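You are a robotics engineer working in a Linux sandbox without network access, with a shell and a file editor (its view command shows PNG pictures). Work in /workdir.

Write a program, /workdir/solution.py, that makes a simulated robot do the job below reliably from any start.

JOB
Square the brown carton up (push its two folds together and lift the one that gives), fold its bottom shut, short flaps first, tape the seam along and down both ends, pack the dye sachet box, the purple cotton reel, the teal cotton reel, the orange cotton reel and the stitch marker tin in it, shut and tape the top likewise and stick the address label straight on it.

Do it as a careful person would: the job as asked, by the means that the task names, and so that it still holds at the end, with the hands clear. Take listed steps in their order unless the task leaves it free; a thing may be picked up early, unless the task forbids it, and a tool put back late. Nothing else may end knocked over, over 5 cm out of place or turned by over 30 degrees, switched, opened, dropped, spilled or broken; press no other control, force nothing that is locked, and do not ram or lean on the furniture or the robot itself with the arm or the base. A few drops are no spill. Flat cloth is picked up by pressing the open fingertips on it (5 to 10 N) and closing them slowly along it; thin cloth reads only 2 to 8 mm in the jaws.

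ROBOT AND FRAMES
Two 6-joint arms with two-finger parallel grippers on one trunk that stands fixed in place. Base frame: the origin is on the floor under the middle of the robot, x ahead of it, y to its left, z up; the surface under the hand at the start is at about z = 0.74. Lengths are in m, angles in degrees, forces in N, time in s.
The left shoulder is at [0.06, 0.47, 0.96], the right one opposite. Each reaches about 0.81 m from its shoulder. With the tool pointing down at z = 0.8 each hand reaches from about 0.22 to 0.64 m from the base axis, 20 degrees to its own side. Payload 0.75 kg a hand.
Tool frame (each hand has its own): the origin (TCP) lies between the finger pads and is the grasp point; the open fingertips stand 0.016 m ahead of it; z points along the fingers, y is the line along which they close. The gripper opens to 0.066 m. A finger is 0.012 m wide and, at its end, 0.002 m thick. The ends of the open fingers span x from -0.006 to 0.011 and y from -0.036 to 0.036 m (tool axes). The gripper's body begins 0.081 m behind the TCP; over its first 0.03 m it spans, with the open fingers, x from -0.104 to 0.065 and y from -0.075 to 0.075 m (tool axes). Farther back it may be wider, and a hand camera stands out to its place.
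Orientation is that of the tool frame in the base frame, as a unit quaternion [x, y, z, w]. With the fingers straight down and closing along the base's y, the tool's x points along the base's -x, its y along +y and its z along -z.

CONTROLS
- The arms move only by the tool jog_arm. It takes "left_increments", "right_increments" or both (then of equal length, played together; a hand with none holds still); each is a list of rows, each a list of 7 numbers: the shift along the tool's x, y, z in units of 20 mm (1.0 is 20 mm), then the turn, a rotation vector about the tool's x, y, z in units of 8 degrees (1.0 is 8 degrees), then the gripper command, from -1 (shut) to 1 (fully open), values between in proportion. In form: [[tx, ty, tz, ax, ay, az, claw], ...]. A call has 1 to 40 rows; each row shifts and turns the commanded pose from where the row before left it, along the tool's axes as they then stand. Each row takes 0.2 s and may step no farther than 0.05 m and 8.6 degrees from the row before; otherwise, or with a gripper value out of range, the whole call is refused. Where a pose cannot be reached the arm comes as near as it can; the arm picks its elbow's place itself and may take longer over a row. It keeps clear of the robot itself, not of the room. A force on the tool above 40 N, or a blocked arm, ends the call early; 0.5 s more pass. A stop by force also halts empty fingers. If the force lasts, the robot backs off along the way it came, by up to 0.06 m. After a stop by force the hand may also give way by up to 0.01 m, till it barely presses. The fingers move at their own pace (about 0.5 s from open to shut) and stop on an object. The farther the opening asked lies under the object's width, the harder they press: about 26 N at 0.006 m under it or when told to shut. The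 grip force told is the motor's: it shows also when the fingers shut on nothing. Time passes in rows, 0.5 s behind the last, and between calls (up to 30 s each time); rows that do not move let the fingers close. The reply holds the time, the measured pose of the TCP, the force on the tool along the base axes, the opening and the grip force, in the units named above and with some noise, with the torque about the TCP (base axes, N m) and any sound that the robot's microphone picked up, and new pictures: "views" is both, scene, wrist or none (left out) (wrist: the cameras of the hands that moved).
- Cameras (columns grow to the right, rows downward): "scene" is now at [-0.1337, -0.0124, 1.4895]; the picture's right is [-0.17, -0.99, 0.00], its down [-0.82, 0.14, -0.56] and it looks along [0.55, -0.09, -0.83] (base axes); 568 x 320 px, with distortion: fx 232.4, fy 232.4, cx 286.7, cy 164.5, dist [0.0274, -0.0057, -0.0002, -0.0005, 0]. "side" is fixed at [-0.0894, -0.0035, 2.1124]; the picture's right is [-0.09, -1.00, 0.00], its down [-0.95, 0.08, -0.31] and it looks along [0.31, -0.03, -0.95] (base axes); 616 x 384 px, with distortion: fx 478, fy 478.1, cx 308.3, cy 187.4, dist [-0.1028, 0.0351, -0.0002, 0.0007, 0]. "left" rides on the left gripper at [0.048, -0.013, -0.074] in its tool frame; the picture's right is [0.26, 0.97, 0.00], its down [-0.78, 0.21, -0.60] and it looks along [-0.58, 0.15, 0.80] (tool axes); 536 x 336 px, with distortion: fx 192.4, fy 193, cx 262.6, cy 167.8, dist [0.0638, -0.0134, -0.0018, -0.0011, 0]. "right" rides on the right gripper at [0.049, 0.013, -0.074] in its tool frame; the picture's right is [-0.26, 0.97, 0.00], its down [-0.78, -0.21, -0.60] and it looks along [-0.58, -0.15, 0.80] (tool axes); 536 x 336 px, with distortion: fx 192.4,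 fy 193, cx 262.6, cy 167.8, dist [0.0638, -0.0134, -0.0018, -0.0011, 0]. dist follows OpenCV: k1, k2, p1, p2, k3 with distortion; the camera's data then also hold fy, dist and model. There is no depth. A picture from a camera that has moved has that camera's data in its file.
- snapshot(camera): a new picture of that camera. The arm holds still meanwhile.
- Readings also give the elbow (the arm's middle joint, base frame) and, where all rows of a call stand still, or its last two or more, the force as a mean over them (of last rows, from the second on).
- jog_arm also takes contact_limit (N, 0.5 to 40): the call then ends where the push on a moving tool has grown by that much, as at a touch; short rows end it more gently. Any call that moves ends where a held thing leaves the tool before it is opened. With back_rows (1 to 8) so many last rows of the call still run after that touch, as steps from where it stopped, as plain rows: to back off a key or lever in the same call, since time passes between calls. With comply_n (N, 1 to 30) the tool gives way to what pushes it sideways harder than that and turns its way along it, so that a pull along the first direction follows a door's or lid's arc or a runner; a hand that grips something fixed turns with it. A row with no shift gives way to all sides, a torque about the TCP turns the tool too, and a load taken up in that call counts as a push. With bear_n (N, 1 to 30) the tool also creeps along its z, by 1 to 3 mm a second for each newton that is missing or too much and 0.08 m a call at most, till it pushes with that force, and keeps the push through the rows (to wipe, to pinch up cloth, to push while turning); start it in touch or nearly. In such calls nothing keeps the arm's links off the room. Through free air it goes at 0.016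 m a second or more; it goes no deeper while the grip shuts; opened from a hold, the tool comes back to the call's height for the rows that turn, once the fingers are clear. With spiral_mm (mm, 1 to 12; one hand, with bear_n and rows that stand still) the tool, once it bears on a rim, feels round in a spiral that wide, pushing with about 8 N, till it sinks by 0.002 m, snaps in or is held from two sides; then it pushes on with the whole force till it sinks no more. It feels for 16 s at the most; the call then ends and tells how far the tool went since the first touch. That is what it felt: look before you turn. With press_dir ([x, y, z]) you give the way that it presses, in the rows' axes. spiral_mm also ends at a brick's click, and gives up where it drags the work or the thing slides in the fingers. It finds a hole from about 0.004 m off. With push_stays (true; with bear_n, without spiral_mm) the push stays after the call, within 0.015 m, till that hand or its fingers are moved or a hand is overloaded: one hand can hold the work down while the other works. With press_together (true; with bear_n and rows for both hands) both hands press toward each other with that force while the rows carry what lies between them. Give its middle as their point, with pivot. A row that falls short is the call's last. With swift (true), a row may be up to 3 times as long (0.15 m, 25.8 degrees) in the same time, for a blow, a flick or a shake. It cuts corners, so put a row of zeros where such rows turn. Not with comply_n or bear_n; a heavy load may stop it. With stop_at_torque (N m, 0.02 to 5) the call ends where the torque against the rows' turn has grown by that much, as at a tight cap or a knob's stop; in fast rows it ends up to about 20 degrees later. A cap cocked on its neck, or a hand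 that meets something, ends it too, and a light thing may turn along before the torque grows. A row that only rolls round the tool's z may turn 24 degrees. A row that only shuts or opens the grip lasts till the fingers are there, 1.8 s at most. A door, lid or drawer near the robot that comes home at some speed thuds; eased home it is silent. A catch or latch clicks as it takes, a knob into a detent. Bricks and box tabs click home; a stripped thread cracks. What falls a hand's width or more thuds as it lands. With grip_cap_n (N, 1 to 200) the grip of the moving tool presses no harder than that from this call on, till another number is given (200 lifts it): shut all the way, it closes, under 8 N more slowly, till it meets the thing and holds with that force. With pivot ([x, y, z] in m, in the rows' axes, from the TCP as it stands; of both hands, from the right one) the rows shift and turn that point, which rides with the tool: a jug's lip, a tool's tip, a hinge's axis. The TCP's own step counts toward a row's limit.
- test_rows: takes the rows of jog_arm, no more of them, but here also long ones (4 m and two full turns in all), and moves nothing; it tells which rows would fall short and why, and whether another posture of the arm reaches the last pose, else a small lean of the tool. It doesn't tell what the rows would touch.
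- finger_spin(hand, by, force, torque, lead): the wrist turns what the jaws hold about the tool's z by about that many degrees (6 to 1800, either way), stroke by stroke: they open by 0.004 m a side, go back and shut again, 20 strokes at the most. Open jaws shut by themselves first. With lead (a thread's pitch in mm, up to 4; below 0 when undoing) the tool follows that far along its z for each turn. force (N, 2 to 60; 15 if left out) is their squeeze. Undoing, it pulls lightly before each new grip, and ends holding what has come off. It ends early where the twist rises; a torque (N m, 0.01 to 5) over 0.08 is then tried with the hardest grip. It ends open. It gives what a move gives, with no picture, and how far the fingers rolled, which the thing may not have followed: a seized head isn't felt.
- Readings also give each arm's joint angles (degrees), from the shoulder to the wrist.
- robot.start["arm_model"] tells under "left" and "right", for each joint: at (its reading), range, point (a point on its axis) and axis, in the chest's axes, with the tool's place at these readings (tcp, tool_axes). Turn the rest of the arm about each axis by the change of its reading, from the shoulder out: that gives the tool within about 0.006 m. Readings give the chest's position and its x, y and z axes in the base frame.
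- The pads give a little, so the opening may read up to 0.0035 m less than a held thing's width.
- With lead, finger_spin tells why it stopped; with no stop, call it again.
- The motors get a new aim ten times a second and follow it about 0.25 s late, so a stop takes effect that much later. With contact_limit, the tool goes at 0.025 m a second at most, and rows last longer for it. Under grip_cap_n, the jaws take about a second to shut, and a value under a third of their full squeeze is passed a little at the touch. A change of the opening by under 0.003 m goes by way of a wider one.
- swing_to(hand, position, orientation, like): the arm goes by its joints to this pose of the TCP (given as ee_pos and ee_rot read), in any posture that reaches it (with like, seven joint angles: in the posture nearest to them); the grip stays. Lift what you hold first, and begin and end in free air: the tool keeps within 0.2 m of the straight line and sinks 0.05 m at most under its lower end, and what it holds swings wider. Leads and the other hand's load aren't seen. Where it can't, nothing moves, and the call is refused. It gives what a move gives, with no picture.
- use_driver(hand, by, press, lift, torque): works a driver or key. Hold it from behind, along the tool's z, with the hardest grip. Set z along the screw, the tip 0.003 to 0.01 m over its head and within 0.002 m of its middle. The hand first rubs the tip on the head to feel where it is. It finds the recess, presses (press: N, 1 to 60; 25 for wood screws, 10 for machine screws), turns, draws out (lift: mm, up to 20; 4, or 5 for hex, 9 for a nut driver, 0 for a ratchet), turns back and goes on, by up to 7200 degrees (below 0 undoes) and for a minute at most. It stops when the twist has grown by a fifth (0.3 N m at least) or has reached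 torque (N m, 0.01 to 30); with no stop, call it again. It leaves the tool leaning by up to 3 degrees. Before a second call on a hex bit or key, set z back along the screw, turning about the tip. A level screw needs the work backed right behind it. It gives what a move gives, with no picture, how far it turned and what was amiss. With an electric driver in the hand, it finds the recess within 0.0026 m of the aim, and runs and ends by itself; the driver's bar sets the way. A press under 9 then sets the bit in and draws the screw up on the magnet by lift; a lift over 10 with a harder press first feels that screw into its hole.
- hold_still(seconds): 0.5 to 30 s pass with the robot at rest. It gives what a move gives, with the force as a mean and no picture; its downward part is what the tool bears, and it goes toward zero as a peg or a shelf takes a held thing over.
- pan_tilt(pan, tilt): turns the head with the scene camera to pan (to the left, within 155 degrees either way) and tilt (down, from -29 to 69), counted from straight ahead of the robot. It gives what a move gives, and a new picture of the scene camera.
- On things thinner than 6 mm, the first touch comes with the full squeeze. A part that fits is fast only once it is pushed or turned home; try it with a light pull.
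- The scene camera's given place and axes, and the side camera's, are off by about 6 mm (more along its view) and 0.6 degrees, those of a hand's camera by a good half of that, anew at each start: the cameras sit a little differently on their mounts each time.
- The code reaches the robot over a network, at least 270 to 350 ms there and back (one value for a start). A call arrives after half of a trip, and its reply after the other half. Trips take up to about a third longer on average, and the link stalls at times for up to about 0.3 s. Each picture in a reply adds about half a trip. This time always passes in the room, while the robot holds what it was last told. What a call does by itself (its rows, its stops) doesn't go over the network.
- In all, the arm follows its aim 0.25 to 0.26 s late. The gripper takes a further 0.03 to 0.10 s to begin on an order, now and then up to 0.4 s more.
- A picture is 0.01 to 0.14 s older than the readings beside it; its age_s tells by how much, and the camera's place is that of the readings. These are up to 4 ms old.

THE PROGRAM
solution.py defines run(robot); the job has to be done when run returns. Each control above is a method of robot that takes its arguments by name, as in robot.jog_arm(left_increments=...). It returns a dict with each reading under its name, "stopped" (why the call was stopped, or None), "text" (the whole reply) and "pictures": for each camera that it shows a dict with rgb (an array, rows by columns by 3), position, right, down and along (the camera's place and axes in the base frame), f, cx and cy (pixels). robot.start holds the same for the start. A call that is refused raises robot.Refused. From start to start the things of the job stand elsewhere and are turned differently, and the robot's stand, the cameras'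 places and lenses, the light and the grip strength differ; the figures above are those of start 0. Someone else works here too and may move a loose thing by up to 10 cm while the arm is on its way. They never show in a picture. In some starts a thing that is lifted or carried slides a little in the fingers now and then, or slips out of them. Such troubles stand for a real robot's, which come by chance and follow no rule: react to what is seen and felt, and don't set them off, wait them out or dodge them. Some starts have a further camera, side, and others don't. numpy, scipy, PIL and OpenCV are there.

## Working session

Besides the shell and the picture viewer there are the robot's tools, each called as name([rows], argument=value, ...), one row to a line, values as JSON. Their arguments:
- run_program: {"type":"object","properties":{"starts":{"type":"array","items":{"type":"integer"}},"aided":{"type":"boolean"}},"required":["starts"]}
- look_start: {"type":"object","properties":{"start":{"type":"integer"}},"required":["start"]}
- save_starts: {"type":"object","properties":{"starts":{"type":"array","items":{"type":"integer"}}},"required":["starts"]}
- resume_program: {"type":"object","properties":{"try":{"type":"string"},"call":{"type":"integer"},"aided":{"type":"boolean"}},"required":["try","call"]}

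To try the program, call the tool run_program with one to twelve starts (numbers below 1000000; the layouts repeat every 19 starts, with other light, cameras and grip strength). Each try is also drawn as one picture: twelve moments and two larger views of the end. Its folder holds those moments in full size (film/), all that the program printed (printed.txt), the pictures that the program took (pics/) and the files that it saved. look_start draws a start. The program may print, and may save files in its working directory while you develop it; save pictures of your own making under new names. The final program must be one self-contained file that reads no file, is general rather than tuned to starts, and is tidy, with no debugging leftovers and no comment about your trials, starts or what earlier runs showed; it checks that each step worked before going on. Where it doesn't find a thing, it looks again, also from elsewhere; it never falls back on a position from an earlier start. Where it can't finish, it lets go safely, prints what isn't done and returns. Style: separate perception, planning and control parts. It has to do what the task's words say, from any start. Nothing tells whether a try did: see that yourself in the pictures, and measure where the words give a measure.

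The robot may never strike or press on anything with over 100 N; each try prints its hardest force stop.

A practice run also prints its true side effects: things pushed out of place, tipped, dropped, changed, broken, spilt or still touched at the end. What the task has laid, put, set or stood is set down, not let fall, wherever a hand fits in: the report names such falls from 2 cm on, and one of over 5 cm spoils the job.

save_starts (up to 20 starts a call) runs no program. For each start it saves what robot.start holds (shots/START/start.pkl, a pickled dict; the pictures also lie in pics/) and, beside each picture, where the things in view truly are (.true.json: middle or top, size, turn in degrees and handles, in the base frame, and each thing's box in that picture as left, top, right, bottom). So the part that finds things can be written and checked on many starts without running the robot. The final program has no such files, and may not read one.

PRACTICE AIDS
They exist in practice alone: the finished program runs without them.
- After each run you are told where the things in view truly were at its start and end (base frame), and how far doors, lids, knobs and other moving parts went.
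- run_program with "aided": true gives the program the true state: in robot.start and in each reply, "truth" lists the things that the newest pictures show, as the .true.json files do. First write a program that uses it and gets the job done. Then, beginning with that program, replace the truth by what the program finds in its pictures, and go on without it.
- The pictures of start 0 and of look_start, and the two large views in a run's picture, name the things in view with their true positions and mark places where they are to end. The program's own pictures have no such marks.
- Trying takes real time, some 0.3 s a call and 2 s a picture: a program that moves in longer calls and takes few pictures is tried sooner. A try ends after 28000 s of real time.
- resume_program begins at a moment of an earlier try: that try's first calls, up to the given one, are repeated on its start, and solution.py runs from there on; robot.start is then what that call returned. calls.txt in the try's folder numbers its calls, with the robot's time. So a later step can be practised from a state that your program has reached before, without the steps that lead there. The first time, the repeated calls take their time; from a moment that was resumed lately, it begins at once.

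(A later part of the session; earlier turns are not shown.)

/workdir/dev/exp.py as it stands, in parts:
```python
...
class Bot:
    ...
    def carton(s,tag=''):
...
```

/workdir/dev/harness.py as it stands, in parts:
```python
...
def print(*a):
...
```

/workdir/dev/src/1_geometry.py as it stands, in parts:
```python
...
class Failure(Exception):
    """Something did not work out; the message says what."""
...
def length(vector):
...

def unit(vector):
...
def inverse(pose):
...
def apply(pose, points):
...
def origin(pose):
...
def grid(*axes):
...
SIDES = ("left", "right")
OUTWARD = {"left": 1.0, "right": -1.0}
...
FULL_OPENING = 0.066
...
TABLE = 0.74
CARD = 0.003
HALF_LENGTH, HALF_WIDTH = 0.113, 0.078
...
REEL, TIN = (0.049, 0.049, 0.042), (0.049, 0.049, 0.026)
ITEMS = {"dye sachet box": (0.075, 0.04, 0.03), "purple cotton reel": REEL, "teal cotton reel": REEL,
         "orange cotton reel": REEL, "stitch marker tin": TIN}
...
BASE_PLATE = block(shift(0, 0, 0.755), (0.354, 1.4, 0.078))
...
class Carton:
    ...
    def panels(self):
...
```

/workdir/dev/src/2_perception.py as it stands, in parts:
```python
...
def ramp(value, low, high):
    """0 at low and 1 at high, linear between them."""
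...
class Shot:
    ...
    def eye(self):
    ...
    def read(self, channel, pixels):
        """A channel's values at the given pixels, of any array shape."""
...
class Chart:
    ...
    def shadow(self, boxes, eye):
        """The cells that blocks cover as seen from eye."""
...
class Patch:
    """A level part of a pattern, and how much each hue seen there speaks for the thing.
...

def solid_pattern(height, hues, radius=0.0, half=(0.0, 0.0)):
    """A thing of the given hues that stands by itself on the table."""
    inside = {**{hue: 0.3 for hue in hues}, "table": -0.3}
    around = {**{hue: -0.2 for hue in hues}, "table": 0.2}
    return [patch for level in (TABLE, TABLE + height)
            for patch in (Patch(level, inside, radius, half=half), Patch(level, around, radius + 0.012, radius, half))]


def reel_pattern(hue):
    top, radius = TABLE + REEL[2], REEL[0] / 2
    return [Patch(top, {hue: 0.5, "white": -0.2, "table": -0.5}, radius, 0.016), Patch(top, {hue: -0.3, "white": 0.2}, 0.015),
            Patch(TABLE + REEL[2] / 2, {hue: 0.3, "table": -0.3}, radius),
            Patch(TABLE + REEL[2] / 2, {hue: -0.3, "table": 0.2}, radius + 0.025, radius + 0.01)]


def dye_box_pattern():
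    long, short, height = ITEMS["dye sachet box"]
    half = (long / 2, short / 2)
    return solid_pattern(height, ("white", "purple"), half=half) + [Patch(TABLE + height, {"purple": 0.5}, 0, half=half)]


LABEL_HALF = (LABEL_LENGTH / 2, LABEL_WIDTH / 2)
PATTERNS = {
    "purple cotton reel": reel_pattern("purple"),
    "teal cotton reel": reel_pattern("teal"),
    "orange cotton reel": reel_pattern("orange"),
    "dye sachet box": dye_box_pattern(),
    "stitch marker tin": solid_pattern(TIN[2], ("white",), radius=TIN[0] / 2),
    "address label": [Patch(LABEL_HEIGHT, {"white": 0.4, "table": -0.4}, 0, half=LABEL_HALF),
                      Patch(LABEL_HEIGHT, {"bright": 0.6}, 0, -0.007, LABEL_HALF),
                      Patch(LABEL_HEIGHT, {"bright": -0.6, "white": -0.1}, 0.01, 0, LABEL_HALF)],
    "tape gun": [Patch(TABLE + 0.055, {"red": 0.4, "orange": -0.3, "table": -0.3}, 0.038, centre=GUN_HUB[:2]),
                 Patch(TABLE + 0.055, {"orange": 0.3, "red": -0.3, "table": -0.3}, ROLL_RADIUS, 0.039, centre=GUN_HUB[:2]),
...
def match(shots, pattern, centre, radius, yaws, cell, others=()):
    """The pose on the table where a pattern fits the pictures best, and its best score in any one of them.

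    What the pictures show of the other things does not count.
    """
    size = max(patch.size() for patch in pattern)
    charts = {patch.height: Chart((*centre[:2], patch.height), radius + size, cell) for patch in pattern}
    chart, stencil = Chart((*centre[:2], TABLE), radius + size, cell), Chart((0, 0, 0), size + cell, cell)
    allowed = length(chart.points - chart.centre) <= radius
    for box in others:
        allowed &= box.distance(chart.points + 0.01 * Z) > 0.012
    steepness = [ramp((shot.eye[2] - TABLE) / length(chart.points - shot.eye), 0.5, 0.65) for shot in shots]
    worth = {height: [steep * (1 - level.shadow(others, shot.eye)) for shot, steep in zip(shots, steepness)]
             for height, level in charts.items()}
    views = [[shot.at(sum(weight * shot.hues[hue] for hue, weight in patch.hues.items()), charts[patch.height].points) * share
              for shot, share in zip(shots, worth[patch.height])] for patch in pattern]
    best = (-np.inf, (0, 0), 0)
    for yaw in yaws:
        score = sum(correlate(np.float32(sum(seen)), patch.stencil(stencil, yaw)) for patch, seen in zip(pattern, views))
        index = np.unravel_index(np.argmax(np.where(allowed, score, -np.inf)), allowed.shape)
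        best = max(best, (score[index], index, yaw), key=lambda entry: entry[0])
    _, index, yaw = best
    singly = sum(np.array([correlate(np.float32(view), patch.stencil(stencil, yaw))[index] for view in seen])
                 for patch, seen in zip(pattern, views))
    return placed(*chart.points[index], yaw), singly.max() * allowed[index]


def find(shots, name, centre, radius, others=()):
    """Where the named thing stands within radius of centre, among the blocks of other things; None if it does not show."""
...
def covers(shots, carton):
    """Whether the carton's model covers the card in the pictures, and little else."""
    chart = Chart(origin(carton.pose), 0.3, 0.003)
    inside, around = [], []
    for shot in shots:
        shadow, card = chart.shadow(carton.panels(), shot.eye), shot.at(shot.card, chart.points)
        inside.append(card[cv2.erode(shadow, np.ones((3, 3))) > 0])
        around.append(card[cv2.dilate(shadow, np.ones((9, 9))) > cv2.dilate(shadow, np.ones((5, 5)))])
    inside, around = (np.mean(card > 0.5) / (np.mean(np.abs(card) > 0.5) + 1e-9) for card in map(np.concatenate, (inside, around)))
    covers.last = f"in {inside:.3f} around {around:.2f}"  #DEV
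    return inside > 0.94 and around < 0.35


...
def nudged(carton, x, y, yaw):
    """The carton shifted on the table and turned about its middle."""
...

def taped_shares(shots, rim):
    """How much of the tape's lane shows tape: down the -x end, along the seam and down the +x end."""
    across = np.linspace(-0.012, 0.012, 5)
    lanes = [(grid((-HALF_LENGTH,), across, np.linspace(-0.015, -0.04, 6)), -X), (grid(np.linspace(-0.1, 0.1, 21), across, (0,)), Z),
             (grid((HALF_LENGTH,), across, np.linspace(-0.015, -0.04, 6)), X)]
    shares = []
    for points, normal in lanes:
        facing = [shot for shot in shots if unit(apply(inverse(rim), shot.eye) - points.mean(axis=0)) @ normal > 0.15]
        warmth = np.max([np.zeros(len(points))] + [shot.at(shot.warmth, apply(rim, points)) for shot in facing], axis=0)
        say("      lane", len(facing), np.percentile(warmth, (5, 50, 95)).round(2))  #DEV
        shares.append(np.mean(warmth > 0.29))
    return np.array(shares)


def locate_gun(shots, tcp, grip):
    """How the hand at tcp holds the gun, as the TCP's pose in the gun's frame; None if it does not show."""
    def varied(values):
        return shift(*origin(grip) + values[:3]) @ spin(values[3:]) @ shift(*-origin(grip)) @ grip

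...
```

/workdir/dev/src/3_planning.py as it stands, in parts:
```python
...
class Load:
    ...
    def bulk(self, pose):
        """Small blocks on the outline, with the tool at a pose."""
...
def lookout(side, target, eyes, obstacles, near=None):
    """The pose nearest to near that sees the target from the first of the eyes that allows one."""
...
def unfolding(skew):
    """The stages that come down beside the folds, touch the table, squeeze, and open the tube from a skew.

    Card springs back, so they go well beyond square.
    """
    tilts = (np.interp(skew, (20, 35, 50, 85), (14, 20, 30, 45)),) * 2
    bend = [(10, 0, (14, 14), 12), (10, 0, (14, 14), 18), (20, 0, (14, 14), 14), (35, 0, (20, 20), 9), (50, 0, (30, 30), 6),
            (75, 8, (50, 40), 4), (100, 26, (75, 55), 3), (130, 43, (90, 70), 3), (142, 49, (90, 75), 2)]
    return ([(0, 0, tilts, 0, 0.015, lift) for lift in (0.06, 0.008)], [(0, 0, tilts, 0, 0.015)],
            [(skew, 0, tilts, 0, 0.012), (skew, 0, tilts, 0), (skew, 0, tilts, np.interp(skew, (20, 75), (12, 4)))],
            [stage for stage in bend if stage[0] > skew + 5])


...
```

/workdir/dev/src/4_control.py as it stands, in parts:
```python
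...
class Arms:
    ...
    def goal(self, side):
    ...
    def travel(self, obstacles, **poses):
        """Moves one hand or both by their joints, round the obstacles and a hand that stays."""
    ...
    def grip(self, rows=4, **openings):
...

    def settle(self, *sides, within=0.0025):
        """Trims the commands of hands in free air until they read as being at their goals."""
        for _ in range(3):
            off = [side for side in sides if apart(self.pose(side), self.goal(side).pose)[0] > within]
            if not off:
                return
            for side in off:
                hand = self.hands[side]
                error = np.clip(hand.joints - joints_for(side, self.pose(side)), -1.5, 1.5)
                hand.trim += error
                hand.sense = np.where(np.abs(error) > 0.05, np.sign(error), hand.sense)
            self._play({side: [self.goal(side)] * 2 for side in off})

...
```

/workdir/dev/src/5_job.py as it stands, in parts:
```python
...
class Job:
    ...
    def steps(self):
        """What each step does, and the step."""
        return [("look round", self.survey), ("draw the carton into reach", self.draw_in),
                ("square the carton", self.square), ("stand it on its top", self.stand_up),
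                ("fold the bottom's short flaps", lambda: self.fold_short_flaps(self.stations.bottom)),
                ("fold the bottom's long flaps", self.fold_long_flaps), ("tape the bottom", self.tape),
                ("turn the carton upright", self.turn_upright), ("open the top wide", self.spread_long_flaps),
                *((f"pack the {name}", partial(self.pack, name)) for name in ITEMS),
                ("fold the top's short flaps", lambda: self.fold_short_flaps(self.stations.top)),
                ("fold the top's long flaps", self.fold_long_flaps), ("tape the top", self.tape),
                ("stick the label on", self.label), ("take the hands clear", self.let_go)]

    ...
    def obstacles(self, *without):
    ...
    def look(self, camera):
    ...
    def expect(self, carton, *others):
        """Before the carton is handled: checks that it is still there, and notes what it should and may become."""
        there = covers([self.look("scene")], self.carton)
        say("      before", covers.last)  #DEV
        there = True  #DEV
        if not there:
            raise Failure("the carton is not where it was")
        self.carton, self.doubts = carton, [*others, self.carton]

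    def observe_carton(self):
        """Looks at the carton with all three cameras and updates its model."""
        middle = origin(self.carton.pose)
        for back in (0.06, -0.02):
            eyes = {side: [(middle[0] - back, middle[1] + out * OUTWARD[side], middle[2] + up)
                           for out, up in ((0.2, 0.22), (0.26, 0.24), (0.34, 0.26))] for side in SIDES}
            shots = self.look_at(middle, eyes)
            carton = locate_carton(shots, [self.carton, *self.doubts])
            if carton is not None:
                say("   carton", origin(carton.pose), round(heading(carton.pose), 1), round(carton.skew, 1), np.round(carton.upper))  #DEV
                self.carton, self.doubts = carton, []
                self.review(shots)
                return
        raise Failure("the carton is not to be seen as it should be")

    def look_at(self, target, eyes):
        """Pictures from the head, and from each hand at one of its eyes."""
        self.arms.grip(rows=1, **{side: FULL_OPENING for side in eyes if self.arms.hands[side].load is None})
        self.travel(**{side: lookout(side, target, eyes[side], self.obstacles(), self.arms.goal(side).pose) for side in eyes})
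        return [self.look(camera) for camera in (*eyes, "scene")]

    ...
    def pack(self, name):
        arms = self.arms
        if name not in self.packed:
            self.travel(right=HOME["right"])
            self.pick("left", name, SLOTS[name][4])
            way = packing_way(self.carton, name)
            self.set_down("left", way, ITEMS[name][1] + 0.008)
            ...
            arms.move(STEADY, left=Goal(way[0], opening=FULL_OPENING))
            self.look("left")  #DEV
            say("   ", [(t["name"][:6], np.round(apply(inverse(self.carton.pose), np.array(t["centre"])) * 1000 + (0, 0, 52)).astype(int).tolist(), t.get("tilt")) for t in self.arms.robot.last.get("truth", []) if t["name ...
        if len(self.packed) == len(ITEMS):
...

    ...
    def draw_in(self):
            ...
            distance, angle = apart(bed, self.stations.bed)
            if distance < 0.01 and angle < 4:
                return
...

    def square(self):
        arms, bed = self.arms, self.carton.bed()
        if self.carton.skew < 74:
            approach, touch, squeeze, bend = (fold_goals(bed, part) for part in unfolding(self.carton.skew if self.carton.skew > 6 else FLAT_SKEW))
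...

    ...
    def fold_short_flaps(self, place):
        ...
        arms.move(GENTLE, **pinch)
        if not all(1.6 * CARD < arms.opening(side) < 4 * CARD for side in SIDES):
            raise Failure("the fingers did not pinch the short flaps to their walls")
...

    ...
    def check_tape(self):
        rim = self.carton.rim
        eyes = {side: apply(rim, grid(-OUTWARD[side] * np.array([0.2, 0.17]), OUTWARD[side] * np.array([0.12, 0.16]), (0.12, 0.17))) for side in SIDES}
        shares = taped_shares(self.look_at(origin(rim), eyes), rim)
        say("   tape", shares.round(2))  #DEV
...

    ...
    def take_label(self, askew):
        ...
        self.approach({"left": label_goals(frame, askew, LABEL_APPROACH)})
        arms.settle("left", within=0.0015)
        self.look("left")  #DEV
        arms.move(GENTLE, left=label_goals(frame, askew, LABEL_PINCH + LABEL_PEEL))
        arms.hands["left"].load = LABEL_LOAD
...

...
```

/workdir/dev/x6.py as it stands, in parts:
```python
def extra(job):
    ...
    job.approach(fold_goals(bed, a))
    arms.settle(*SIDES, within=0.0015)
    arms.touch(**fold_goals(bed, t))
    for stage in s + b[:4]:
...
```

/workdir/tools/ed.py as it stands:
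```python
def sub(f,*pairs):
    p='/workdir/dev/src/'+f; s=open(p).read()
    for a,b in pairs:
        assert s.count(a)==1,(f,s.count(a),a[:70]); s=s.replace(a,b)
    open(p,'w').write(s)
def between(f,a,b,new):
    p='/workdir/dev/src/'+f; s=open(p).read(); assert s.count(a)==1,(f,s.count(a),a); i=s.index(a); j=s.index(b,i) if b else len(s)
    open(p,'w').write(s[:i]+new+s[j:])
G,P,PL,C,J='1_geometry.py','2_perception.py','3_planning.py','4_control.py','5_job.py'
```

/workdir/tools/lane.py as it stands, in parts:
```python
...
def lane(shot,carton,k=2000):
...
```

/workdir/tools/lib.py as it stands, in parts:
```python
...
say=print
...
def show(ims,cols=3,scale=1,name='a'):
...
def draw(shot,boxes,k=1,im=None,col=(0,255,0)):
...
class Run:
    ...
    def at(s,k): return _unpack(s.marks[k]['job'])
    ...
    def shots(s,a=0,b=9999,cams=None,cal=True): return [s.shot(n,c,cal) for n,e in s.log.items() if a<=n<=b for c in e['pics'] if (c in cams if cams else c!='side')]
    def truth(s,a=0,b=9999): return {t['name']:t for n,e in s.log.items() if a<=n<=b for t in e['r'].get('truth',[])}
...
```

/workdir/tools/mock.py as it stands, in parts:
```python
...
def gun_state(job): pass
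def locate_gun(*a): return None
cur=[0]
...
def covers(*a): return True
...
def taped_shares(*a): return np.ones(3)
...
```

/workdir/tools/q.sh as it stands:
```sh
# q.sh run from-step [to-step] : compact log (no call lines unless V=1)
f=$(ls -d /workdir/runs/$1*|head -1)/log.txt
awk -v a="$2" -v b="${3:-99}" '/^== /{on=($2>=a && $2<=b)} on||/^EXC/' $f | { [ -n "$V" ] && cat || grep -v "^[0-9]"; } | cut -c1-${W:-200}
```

```bash
cd /workdir; python3 tools/v.py 070 0 999 right 20 | cut -c1-170
```

```text
140 t292 approach:1886 jog_ | l [ 0.323 -0.059  0.814] e[-2 -2  0] r0.1 | r [ 0.327 -0.477  0.815] e[0 0 1] r0.2
141 t294 approach:1887 jog_ | l [ 0.323 -0.058  0.763] e[-2 -1  1] r0.4 | r [ 0.327 -0.478  0.763] e[ 0 -1  1] r0.1
142 t295 extra:2423 jog_ | l [ 0.327 -0.057  0.762] e[2 1 0] r0.3
143 t296 extra:2423 jog_ | l [ 0.325 -0.059  0.766] e[ 0 -1  3] r0.5
144 t298 extra:2423 jog_ | l [ 0.325 -0.055  0.759] e[ 0  2 -3] r0.4
145 t298 extra:2424 jog_ | l [ 0.325 -0.055  0.754] e[ 0  2 -3] r0.4 | r [ 0.326 -0.477  0.757] e[-1 -1  0] r0.2
146 t300 extra:2424 jog_ | l [ 0.325 -0.054  0.756] e[ 0  3 -1] r0.4 | r [ 0.326 -0.478  0.757] e[-1 -1  0] r0.2
147 t300 extra:2424 jog_ | l [ 0.325 -0.055  0.758] e[0 2 1] r0.3 | r [ 0.326 -0.478  0.76 ] e[-1 -1  3] r0.1
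      touch l 0.1 r 1.6
(2.0, 0, (np.float64(14.0), np.float64(14.0)), 0, 0.012)
148 t302 extra:2427 jog_ | l [ 0.327 -0.057  0.757] e[2 3 0] r1.2 | r [ 0.327 -0.473  0.759] e[0 0 0] r0.1
     [0.319, -0.193, 0.742] -90.0 0
(2.0, 0, (np.float64(14.0), np.float64(14.0)), 0)
150 t304 extra:2427 jog_ | l [ 0.332 -0.068  0.757] e[6 4 0] r1.1 | r [ 0.328 -0.462  0.76 ] e[1 0 1] r0.4
     [0.319, -0.193, 0.742] -90.0 0
(2.0, 0, (np.float64(14.0), np.float64(14.0)), np.float64(12.0))
152 t306 extra:2427 jog_ | l [ 0.319 -0.076  0.757] e[-6 -3  0] r0.2 F[-4 16  4] T0.37 | r [ 0.328 -0.459  0.761] e[1 3 2] r0.6 F[ 5 -9 -4] T0.20
     [0.319, -0.192, 0.742] -90.0 0
(10, 0, (14, 14), 12)
154 t308 extra:2427 jog_ | l [ 0.319 -0.076  0.757] e[-6 -4  0] r0.4 F[-1  8  2] T0.36 | r [ 0.326 -0.458  0.78 ] e[-1  2  0] r0.6 F[ 3 -9 -7] T0.47
     [0.318, -0.192, 0.745] -90.0 2
(10, 0, (14, 14), 18)
156 t310 extra:2427 jog_ | l [ 0.319 -0.076  0.757] e[-6 -4  0] r0.3 F[-3 20  3] T0.28 | r [ 0.325 -0.457  0.781] e[-2  2  1] r0.7 F[  2 -14  -7] T0.36
     [0.318, -0.192, 0.742] -90.0 0
(20, 0, (14, 14), 14)
158 t312 extra:2427 jog_ | l [ 0.319 -0.077  0.757] e[-6 -5  0] r0.3 F[2 7 1] T0.37 | r [ 0.326 -0.451  0.806] e[-1  1  1] r0.4 F[ -1 -10  -6] T0.47
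     [0.318, -0.193, 0.742] -90.0 0
(35, 0, (20, 20), 9)
160 t315 extra:2427 jog_ | l [ 0.319 -0.074  0.757] e[-6 -3  0] r0.4 F[  8 -10  -8] T0.33 | r [ 0.327 -0.435  0.84 ] e[0 1 1] r0.3 F[ 0 -5 -4] T0.48
     [0.318, -0.192, 0.742] -90.0 0
```

```bash
cd /workdir; python3 - <<'E'
exec(open('tools/ed.py').read())
sub(PL,("for lift in (0.06, 0.008)]","for lift in (0.06, 0.012)]"))
sub(C,("def settle(self, *sides, within=0.0025):","def settle(self, *sides):"),("[0] > within]","[0] > 0.0025]"),("np.abs(error) > 0.05, np.sign","np.abs(error) > 0.12, np.sign"))
sub(J,('''            arms.settle(*SIDES, within=0.0015)
''',''),('''        arms.settle("left", within=0.0015)
        self.look("left")  #DEV
''','''        self.look("left")  #DEV
'''),('''        arms.settle("left", within=0.0015)
''',''),("1.6 * CARD < arms.opening","CARD < arms.opening"),
('''("look round", self.survey), ("draw the carton into reach", self.draw_in),
                ("square the carton", self.square),''','''("look round", self.survey), ("square the carton", self.square),'''),
('''            if distance < 0.01 and angle < 4:''','''            if distance < 0.01 and angle < 4 or self.carton.skew > 10:'''),
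('''        arms, bed = self.arms, self.carton.bed()
        if self.carton.skew < 74:''','''        self.draw_in()
        arms, bed = self.arms, self.carton.bed()
        if self.carton.skew < 74:'''))
E
cat tools/lane.py | head -40; tools/q.sh 068_start15 6 | head -30; grep -n "check_tape\|look_at" runs/068_start15/log.txt | tail -5
```

```text
# unwrapped view of the tape's lane: near wall, top, far wall
def lane(shot,carton,k=2000):
    s=np.arange(-0.2,0.2,1/k); v=np.arange(0.08,-0.08,-1/k); S,V=np.meshgrid(s,v)
    u=np.clip(S,-HALF_LENGTH,HALF_LENGTH); P=np.stack([u,V,-np.abs(S-u)],-1)
    N=np.where((S!=u)[...,None],np.sign(S)[...,None]*X,Z); W=apply(carton.rim,P)
    face=np.sum((shot.eye-W)*(N@carton.rim[:3,:3].T),-1)>0.01
    im=cv2.remap(shot.rgb,np.float32(shot.project(W)),None,cv2.INTER_CUBIC)*face[...,None]; im=np.uint8(255*(im/255.)**0.7)
    for e in (-HALF_LENGTH,HALF_LENGTH): im[::4,int((e+0.2)*k)]=(0,0,255)
    im[len(v)//2,::8]=(0,0,255)
    return im
== 6 tape the bottom (call 155)
    tape gun ([0.461, -0.456], 11) 0.85
      before in 1.000 around 0.13
   >> roller [149  16 -36] believed [145  -1 -33] lean -2 []
      gun fit [-0.0018  0.     -0.001   0.1023 -2.0944 -0.0329] [60, 48] 0.9166666666666666
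    TEXT heard: rip, rip
   >> roller [129  12  -1] believed [108   4   5] lean -0 ['rip', 'rip']
    TEXT heard: rip, rip, rip, rip
   >> roller [12  2 15] believed [ 4 -3 17] lean 17 ['rip', 'rip', 'rip', 'rip']
    TEXT heard: rip, rip, rip
   >> roller [-137    3    7] believed [-143   -2    9] lean 24 ['rip', 'rip', 'rip']
    TEXT heard: rip
   >> roller [-123    7  -53] believed [-115    0  -35] lean 50 ['rip']
    TEXT heard: snap
   >> roller [-127    9  -52] believed [-111    3  -38] lean 31 ['snap']
   >> roller [-162    9   40] believed [-149   -1   51] lean 28 []
      confirm in 0.999 around 0.19 214 0.98
   carton [ 0.348  -0.0975  0.8665] -32.2 86.6 [90. 90. 90. 90.]
      lane 2 [0.44 0.44 0.44]
      lane 3 [0.42 0.42 0.43]
      lane 1 [0.04 0.06 0.07]
   tape [1. 1. 0.]
PRINT Trying again: the tape does not run along the seam and down both ends.
   @ tape:2249 check_tape:2257
      confirm in 0.999 around 0.18 219 0.98
   carton [ 0.3478 -0.0975  0.8665] -32.4 86.7 [90. 90. 90. 90.]
    tape gun ([0.465, -0.457], 11) 0.85
      before in 1.000 around 0.04
   >> roller [149  16 -35] believed [145  -2 -33] lean -2 []
      gun fit [-0.0011  0.0001 -0.0002  0.111  -2.608  -0.0296] [63, 47] 0.9181818181818182
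203:   @ tape:2249 check_tape:2257
204:259 t636 look_at:2022 jog_ | l [0.301 0.58  1.058] e[ 1  0 -2] r0.2 | r [ 0.302 -0.583  1.064] e[ 2 -3  4] r0.5
242:301 t754 look_at:2022 jog_ | l [ 0.397 -0.007  0.993] e[ 3  0 10] r1.6 | r [ 0.344 -0.507  0.842] e[ 1 -4  2] r0.6
245:306 t762 look_at:2022 jog_ | l [0.305 0.047 1.021] e[0 2 2] r0.8 | r [ 0.309 -0.238  1.029] e[ 3 -1  4] r0.3
250:EXC Failure the tape does not run along the seam and down both ends @ tape:2249 check_tape:2257
```

```bash
cd /workdir; cat > /tmp/s.py <<'E'
exec(open('/workdir/tools/lib.py').read()); exec(open('/workdir/tools/lane.py').read())
ims=[]
for r in ('068_start15','068_start10'):
    R=Run(r); S=R.shots()[-3:]
    for s in S: ims.append(s.rgb)
show(ims,3,0.9)
E
python3 /tmp/s.py
```

```text
(no output)
```

View /workdir/view/a.png

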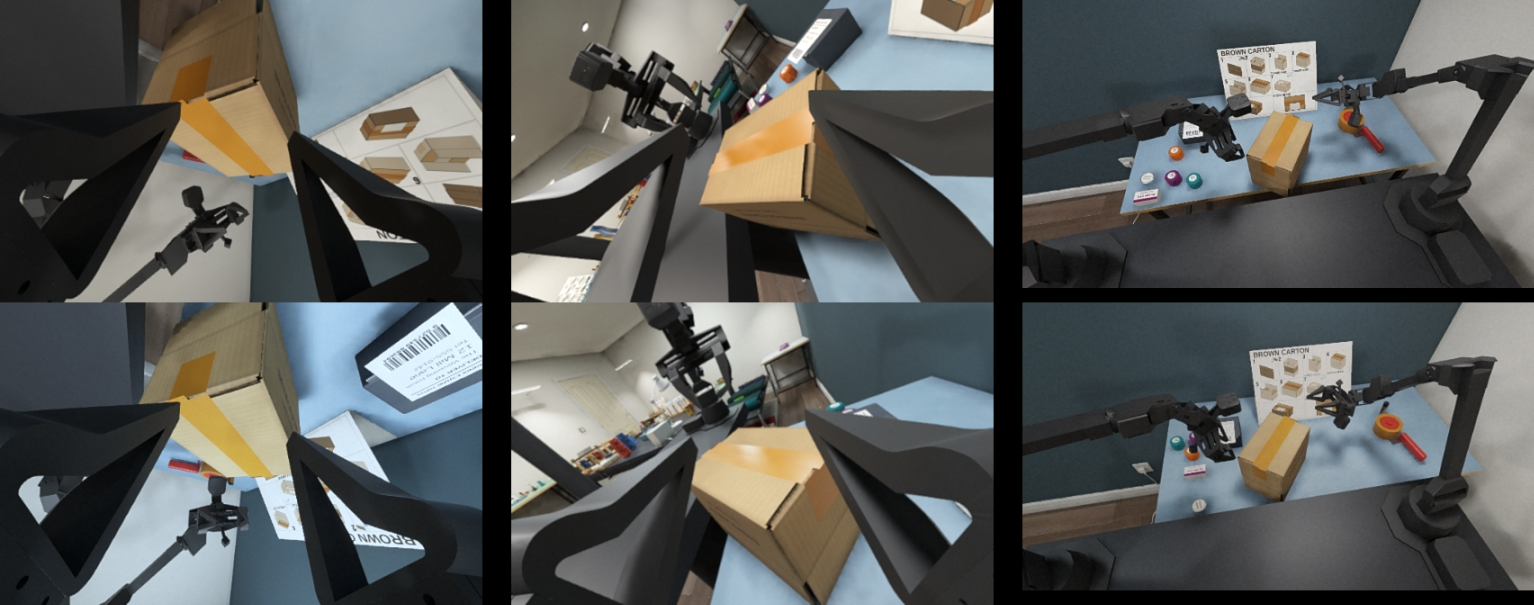

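```bash
cd /workdir; python3 - <<'E'
exec(open('tools/ed.py').read())
between(P,"def taped_shares(shots, rim):","def locate_gun",'''def taped_shares(shots, rim):
    """How much of the tape's lane is warmer than the card beside it: down the -x end, along the seam and down the +x end."""
    across, down = np.linspace(-0.012, 0.012, 5), np.linspace(-0.015, -0.04, 6)
    lanes = [(grid((-HALF_LENGTH,), across, down), -X), (grid(np.linspace(-0.1, 0.1, 21), across, (0,)), Z),
             (grid((HALF_LENGTH,), across, down), X)]
    shares = []
    for points, normal in lanes:
        taped = np.zeros(len(points), bool)
        for shot in shots:
            if unit(apply(inverse(rim), shot.eye) - points.mean(axis=0)) @ normal > 0.15:
                lane, *beside = (shot.at(shot.warmth, apply(rim, points + aside * Y)) for aside in (0, -0.048, 0.048))
                taped |= lane > np.maximum(np.median(beside, axis=1).max(), 0.17) + 0.04
                say("      lane", shot.name, normal, np.percentile(lane, (5, 50, 95)).round(2), np.median(beside, axis=1).round(2))  #DEV
        shares.append(taped.mean())
    return np.array(shares)


''')
sub(J,('''            shots = self.look_at(middle, eyes)''','''            shots = self.look_at({side: middle for side in SIDES}, eyes)'''),
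('''    def look_at(self, target, eyes):
        """Pictures from the head, and from each hand at one of its eyes."""
        self.arms.grip(rows=1, **{side: FULL_OPENING for side in eyes if self.arms.hands[side].load is None})
        self.travel(**{side: lookout(side, target, eyes[side], self.obstacles(), self.arms.goal(side).pose) for side in eyes})''',
'''    def look_at(self, targets, eyes):
        """Pictures from the head, and from each hand of its target from one of its eyes."""
        self.arms.grip(rows=1, **{side: FULL_OPENING for side in eyes if self.arms.hands[side].load is None})
        self.travel(**{side: lookout(side, targets[side], eyes[side], self.obstacles(), self.arms.goal(side).pose) for side in eyes})'''),
('''        eyes = {side: apply(rim, grid(-OUTWARD[side] * np.array([0.2, 0.17]), OUTWARD[side] * np.array([0.12, 0.16]), (0.12, 0.17))) for side in SIDES}
        shares = taped_shares(self.look_at(origin(rim), eyes), rim)''',
'''        ends = {side: apply(rim, (-OUTWARD[side] * HALF_LENGTH, 0, -0.02)) for side in SIDES}
        eyes = {side: apply(rim, grid((0.23, 0.2, 0.17), (-0.09, -0.13), (0.09, 0.14)) * (-OUTWARD[side], -OUTWARD[side], 1)) for side in SIDES}
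        shares = taped_shares(self.look_at(ends, eyes), rim)'''))
E
cat > /tmp/s.py <<'E'
exec(open('/workdir/tools/lib.py').read())
for r in ('068_start15','068_start10'):
    R=Run(r); S=R.shots()[-3:]; print(taped_shares(S,R.job.carton.rim))
E
python3 /tmp/s.py; tools/q.sh 068_start0 1 | head -40
```

```text
      lane left [-1. -0. -0.] [0.44 0.44 0.44] [0.2  0.21]
      lane scene [-1. -0. -0.] [0.42 0.43 0.44] [0.21 0.21]
      lane left [0. 0. 1.] [0.4  0.41 0.42] [0.19 0.2 ]
      lane right [0. 0. 1.] [0.26 0.38 0.43] [0.23 0.24]
      lane scene [0. 0. 1.] [0.36 0.41 0.43] [0.21 0.21]
      lane right [1. 0. 0.] [0.04 0.06 0.18] [0.2  0.05]
[1.     1.     0.0333]
      lane left [-1. -0. -0.] [0.42 0.43 0.43] [0.2 0.2]
      lane scene [-1. -0. -0.] [0.31 0.31 0.34] [0.18 0.18]
      lane left [0. 0. 1.] [0.38 0.39 0.4 ] [0.16 0.18]
      lane right [0. 0. 1.] [0.17 0.27 0.35] [0.19 0.2 ]
      lane scene [0. 0. 1.] [0.34 0.36 0.37] [0.15 0.16]
      lane right [1. 0. 0.] [0.25 0.26 0.28] [0.21 0.02]
[1.     1.     0.9667]
== 1 draw the carton into reach (call 43)
   pick purple cotton reel 0 4 left
    purple cotton reel ([0.33, 0.115], 0) 0.95
    purple cotton reel ([0.33, 0.115], 0) 0.91
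   pick orange cotton reel 0 3.7 left
    orange cotton reel ([0.39, 0.034], 0) 0.91
    orange cotton reel ([0.39, 0.035], 0) 0.87
   pick stitch marker tin -45 1.1 right
    stitch marker tin None 0.14
PRINT Trying again: the stitch marker tin is not where it was.
   @ make_room:2088 pick:2069 sight:1994
      confirm in 0.999 around 0.01 430 1.00
   carton [ 0.4176 -0.2126  0.7459] -93.2 2.2 [0. 0. 0. 0.]
    address label None 0.25
    orange cotton reel None 0.06
    stitch marker tin None 0.13
    stitch marker tin None 0.13
    stitch marker tin ([0.534, 0.047], 0) 0.74
   pick stitch marker tin -45 1.1 right
    stitch marker tin None 0.14
PRINT Trying again: the stitch marker tin is not where it was.
   @ make_room:2088 pick:2069 sight:1994
      confirm in 1.000 around 0.01 426 1.00
   carton [ 0.4177 -0.2125  0.7459] -93.2 2.2 [0. 0. 0. 0.]
    address label None 0.27
    orange cotton reel None 0.06
    stitch marker tin None 0.13
    stitch marker tin None 0.13
    stitch marker tin ([0.534, 0.047], 0) 0.75
   pick stitch marker tin -45 1.1 right
    stitch marker tin None 0.13
EXC Failure the stitch marker tin is not where it was @ make_room:2088 pick:2069 sight:1994
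```

```bash
cd /workdir; python3 - <<'E'
exec(open('tools/ed.py').read())
sub(P,('''    steepness = [ramp((shot.eye[2] - TABLE) / length(chart.points - shot.eye), 0.5, 0.65) for shot in shots]
    worth = {height: [steep * (1 - level.shadow(others, shot.eye)) for shot, steep in zip(shots, steepness)]''',
'''    distances = [length(chart.points - shot.eye) for shot in shots]
    sharpness = [np.maximum(ramp((shot.eye[2] - TABLE) / far, 0.5, 0.65), ramp(far, 0.28, 0.22)) for shot, far in zip(shots, distances)]
    worth = {height: [sharp * (1 - level.shadow(others, shot.eye)) for shot, sharp in zip(shots, sharpness)]'''))
E
cat > /tmp/s.py <<'E'
exec(open('/workdir/tools/lib.py').read())
R=Run('068_start0'); J=R.job; s=R.shots(cams=['right'])[-1]
T=R.truth(); print(T['stitch marker tin']['centre'], s.eye)
p=find([s],'stitch marker tin',(0.534,0.047),0.12,J.obstacles('stitch marker tin')); print(p is not None and origin(p),find.score)
show([draw(s,bulk('stitch marker tin',find.pose)),R.shots(cams=['scene'])[-1].rgb],2,1.2)
E
python3 /tmp/s.py
```

```text
[0.533, 0.047, 0.753] [ 0.4356 -0.0976  0.8586]
False 0.21094432
```

View /workdir/view/a.png

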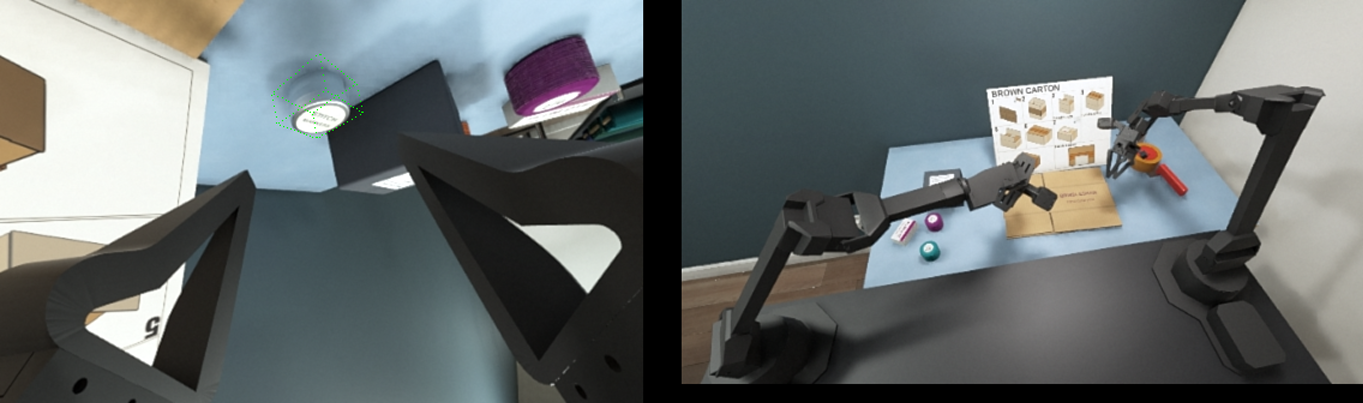

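```bash
cd /workdir; cat tools/evfind.py; cat tools/evsurvey.py; ls runs | tr '\n' ' '
```

```text
# evfind.py runs... : true and false scores of find() on recorded wrist pictures
exec(open('/workdir/tools/lib.py').read())
from collections import defaultdict
say=lambda *a:None
TP=defaultdict(list); FP=defaultdict(list); ER=defaultdict(list); L=pickle.load(open('/workdir/dev/layouts.pkl','rb'))
for r in sys.argv[1:]:
    R=Run(r); carton,S,m=recalibrate(R); st=int(R.name.split('start')[1])%19; T0=truth_of(st); c=R.truth(0,43).get('brown carton'); off=np.r_[(origin(carton.bed())-c['centre'])[:2],0]
    end=R.marks[3]['n'] if 3 in R.marks else 999
    for s in R.shots(0,end,['left','scene']):
        T=dict(T0,**R.truth(0,s.n)); now=R.truth(s.n,s.n); P=dict(L[st]['places']); P['address label']=shift(*off)@P['address label']
        for n in ITEMS: P[n]=placed(*(np.array(T[n]['centre'])+off)[:2],TABLE,T[n]['yaw'] if n in TURNS else 0)
        for n in list(ITEMS)+['address label']:
            oth=bulks(P,n)+[BASE_PLATE,carton.bulk()]; p=origin(P[n])
            if n in now and s.shows(p[None])[0] and (s.name=='scene' or length((p-s.eye)[:2])<0.13):
                find([s],n,p,0.015,oth); TP[n,s.name].append((round(find.score,2),R.name[-2:],s.n)); ER[n,s.name].append(1000*length(origin(find.pose)-p)*(find.score>0.6))
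            if s.name=='left' and (s.n>43 or s.n%4==0):
                for known in (1,0):
                    o=(bulks(P) if known else bulk(n,P[n])+bulk('leaflet',P['leaflet'])+bulk('address label',P['address label']))+[BASE_PLATE,carton.bulk()]
                    find([s],n,s.eye,0.16,[grown(b,0.003) for b in o]); FP[n,known].append((round(float(find.score),2),R.name[-2:],s.n))
for k,v in TP.items(): print('true',k[0][:6],k[1],len(v),np.percentile([x[0] for x in v],[0,10,25,50,100]).round(2),'err %.0f'%max(ER[k]),[x[1:] for x in sorted(v)[:3]])
for k,v in FP.items(): print('false',k[0][:6],'known' if k[1] else 'unknown',sorted(v)[::-1][:3])
# evsurvey.py runs... : redo the survey's perception on recorded pictures
exec(open('/workdir/tools/lib.py').read())
def say(*a): out.append(' '.join(str(x).strip() for x in a))
for r in sys.argv[1:]:
    out=[]; R=Run(r); st=int(R.name.split('start')[1]); T=truth_of(st%19)
    carton,S,m=recalibrate(R); ok=confirmed(S,carton,m)
    tb=table_top(S[0]); c=tb.corners()
    y=origin(carton.bed())[1]; places={}
    last={h:[s for s in S if s.name==h][-1] for h in SIDES}
    names = ("leaflet", "address label", "tape gun", *sorted(ITEMS, key=lambda name: "reel" not in name))
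    for name in names:
        centre, radius = {"leaflet": ((0.55, y - 0.07), 0.15), "tape gun": ((0.42, y - 0.42), 0.2)}.get(name, ((0.38, y + 0.32), 0.3))
        p=find([S[0],last['right' if name=='tape gun' else 'left']],name,centre,radius,bulks(places)+[BASE_PLATE,carton.bulk()])
        t=T.get({'tape gun':'red tape gun'}.get(name,name))
        if p is not None: places[name]=p
        out.append(f"{name[:4]} {find.score:.2f}"+(f" e{np.round((origin(find.pose)[:2]-np.array(t['centre'])[:2])*1000).astype(int)}" if t else f' {origin(find.pose)[:2].round(3)}'))
    print(R.name,ok,'table near %.3f left %.3f'%(c[:,0].min(),c[:,1].max()),' | '.join(out))
002_start0 003_start0 004_start0 004_start10 005_start10 006_start10 007_start15 008_start15 009_start15 010_start15 011_start15 012_start15 013_start15 014_start15 015_start15 016_start15 017_start15 018_start15 019_start15 020_start15 021_start15 022_start15 023_start15 024_start15 025_start15 026_start15 027_start15 028_start15 029_start15 030_start15 031_start15 032_start15 033_start15 034_start15 035_start15 036_start15 037_start15 038_start15 039_start15 040_start15 040_start3 041_start15 041_start3 042_start15 042_start2 043_start15 044_start13 044_start5 045_start13 045_start5 046_start15 047_start15 048_start15 049_start15 050_start15 051_start15 052_start15 053_start15 054_start15 055_start15 056_start15 057_start15 058_start15 059_start15 060_start15 061_start15 062_start15 063_start0 063_start10 063_start15 063_start3 067_start0 068_start0 068_start10 068_start15 068_start3 069_start3 070_start3 
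```

```bash
cd /workdir; cat >> tools/lib.py <<'E'
def grown(box, margin): return replace(box, half=box.half + margin)
E
python3 - <<'E'
exec(open('tools/ed.py').read())
between(G,"def grown(box, margin):","BASE_PLATE =","")
E
sed -i "s/for n in list(ITEMS)+\['address label'\]:/for n in [n for n in list(ITEMS)+['address label'] if os.environ.get('N','') in n]:/" tools/evfind.py
N=tin python3 tools/evfind.py 068_start0 068_start3 068_start10 068_start15
python3 - <<'E'
exec(open('tools/ed.py').read())
between(P,"def solid_pattern(","def reel_pattern",'')
between(P,"def dye_box_pattern():","LABEL_HALF = ",'''def dye_box_pattern():
    long, short, height = ITEMS["dye sachet box"]
    half = (long / 2, short / 2)
    inside, around = {"white": 0.3, "purple": 0.3, "table": -0.3}, {"white": -0.2, "purple": -0.2, "table": 0.2}
    return [Patch(TABLE + height, {"purple": 0.5}, 0, half=half)] + [
        patch for level in (TABLE, TABLE + height) for patch in (Patch(level, inside, 0, half=half), Patch(level, around, 0.012, 0, half))]


def tin_pattern():
    """A white lid; the side is bare metal, which mirrors what is near."""
    top, radius = TABLE + TIN[2], TIN[0] / 2
    coloured = dict.fromkeys(("purple", "teal", "orange", "red"), -0.6)
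    return [Patch(top, {"white": 0.7, "table": -0.6, **coloured}, radius), Patch(top, {"white": -0.6, "table": 0.2}, radius + 0.012, radius),
            Patch(TABLE, {"white": 0.1, "table": -0.1}, radius)]


''')
sub(P,('solid_pattern(TIN[2], ("white",), radius=TIN[0] / 2)','tin_pattern()'))
E
N=tin python3 tools/evfind.py 068_start0 068_start3 068_start10 068_start15;  python3 /tmp/s.py
```

```text
true stitch scene 29 [0.04 0.04 0.41 0.52 0.61] err 9 [('t0', 87), ('t0', 104), ('t3', 138)]
true stitch left 13 [0.08 0.3  0.39 0.69 0.89] err 4 [('t3', 7), ('10', 19), ('10', 17)]
false stitch known [(0.16, 't3', 64), (0.16, 't3', 49), (0.16, 't3', 47)]
false stitch unknown [(0.6, '15', 47), (0.57, '15', 49), (0.57, '10', 47)]
true stitch scene 29 [0.   0.03 0.66 0.73 0.8 ] err 5 [('t3', 156), ('t0', 87), ('t0', 104)]
true stitch left 13 [0.04 0.32 0.36 0.85 0.91] err 2 [('t3', 7), ('10', 19), ('10', 23)]
false stitch known [(0.09, 't3', 177), (0.08, 't3', 201), (0.07, 't3', 161)]
false stitch unknown [(0.49, 't3', 47), (0.44, 't3', 49), (0.44, '15', 49)]
[0.533, 0.047, 0.753] [ 0.4356 -0.0976  0.8586]
[0.531 0.046 0.74 ] 0.45318398
```

```bash
cd /workdir; python3 - <<'E'
exec(open('tools/ed.py').read())
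sub(P,('''        shadow, card = chart.shadow(carton.panels(), shot.eye), shot.at(shot.card, chart.points)
''','''        shadow = chart.shadow(carton.panels(), shot.eye)
        card = shot.at(shot.card, chart.points) * (1 - chart.shadow([BASE_PLATE], shot.eye))
'''))
sub(J,('''        there = covers([self.look("scene")], self.carton)
        say("      before", covers.last)  #DEV
        there = True  #DEV
        if not there:
            raise Failure("the carton is not where it was")
''','''        if not covers([self.look("scene")], self.carton):
            say("      before", covers.last)  #DEV
            raise Failure("the carton is not where it was")
        say("      before", covers.last)  #DEV
'''))
E
cat > /tmp/s.py <<'E'
exec(open('/workdir/tools/lib.py').read())
R=Run('068_start3'); J=R.at(2); s=R.shot(143)
for d in ((0,0),(0.01,0),(-0.01,0),(0,0.01),(0,0.02),(0.02,0),(-0.02,0),(0,-0.02),(-0.03,0)):
    print(d,covers([s],nudged(J.carton,*d,0)),covers.last)
E
python3 /tmp/s.py
```

```text
(0, 0) True in 0.999 around 0.00
(0.01, 0) True in 0.970 around 0.00
(-0.01, 0) True in 0.999 around 0.00
(0, 0.01) True in 0.987 around 0.07
(0, 0.02) False in 0.973 around 0.37
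(0.02, 0) False in 0.937 around 0.00
(-0.02, 0) False in 1.000 around 0.43
(0, -0.02) True in 0.951 around 0.27
(-0.03, 0) False in 1.000 around 0.43
```

```bash
cd /workdir
python3 tools/mk.py tries=3
```

```text
(no output)
```

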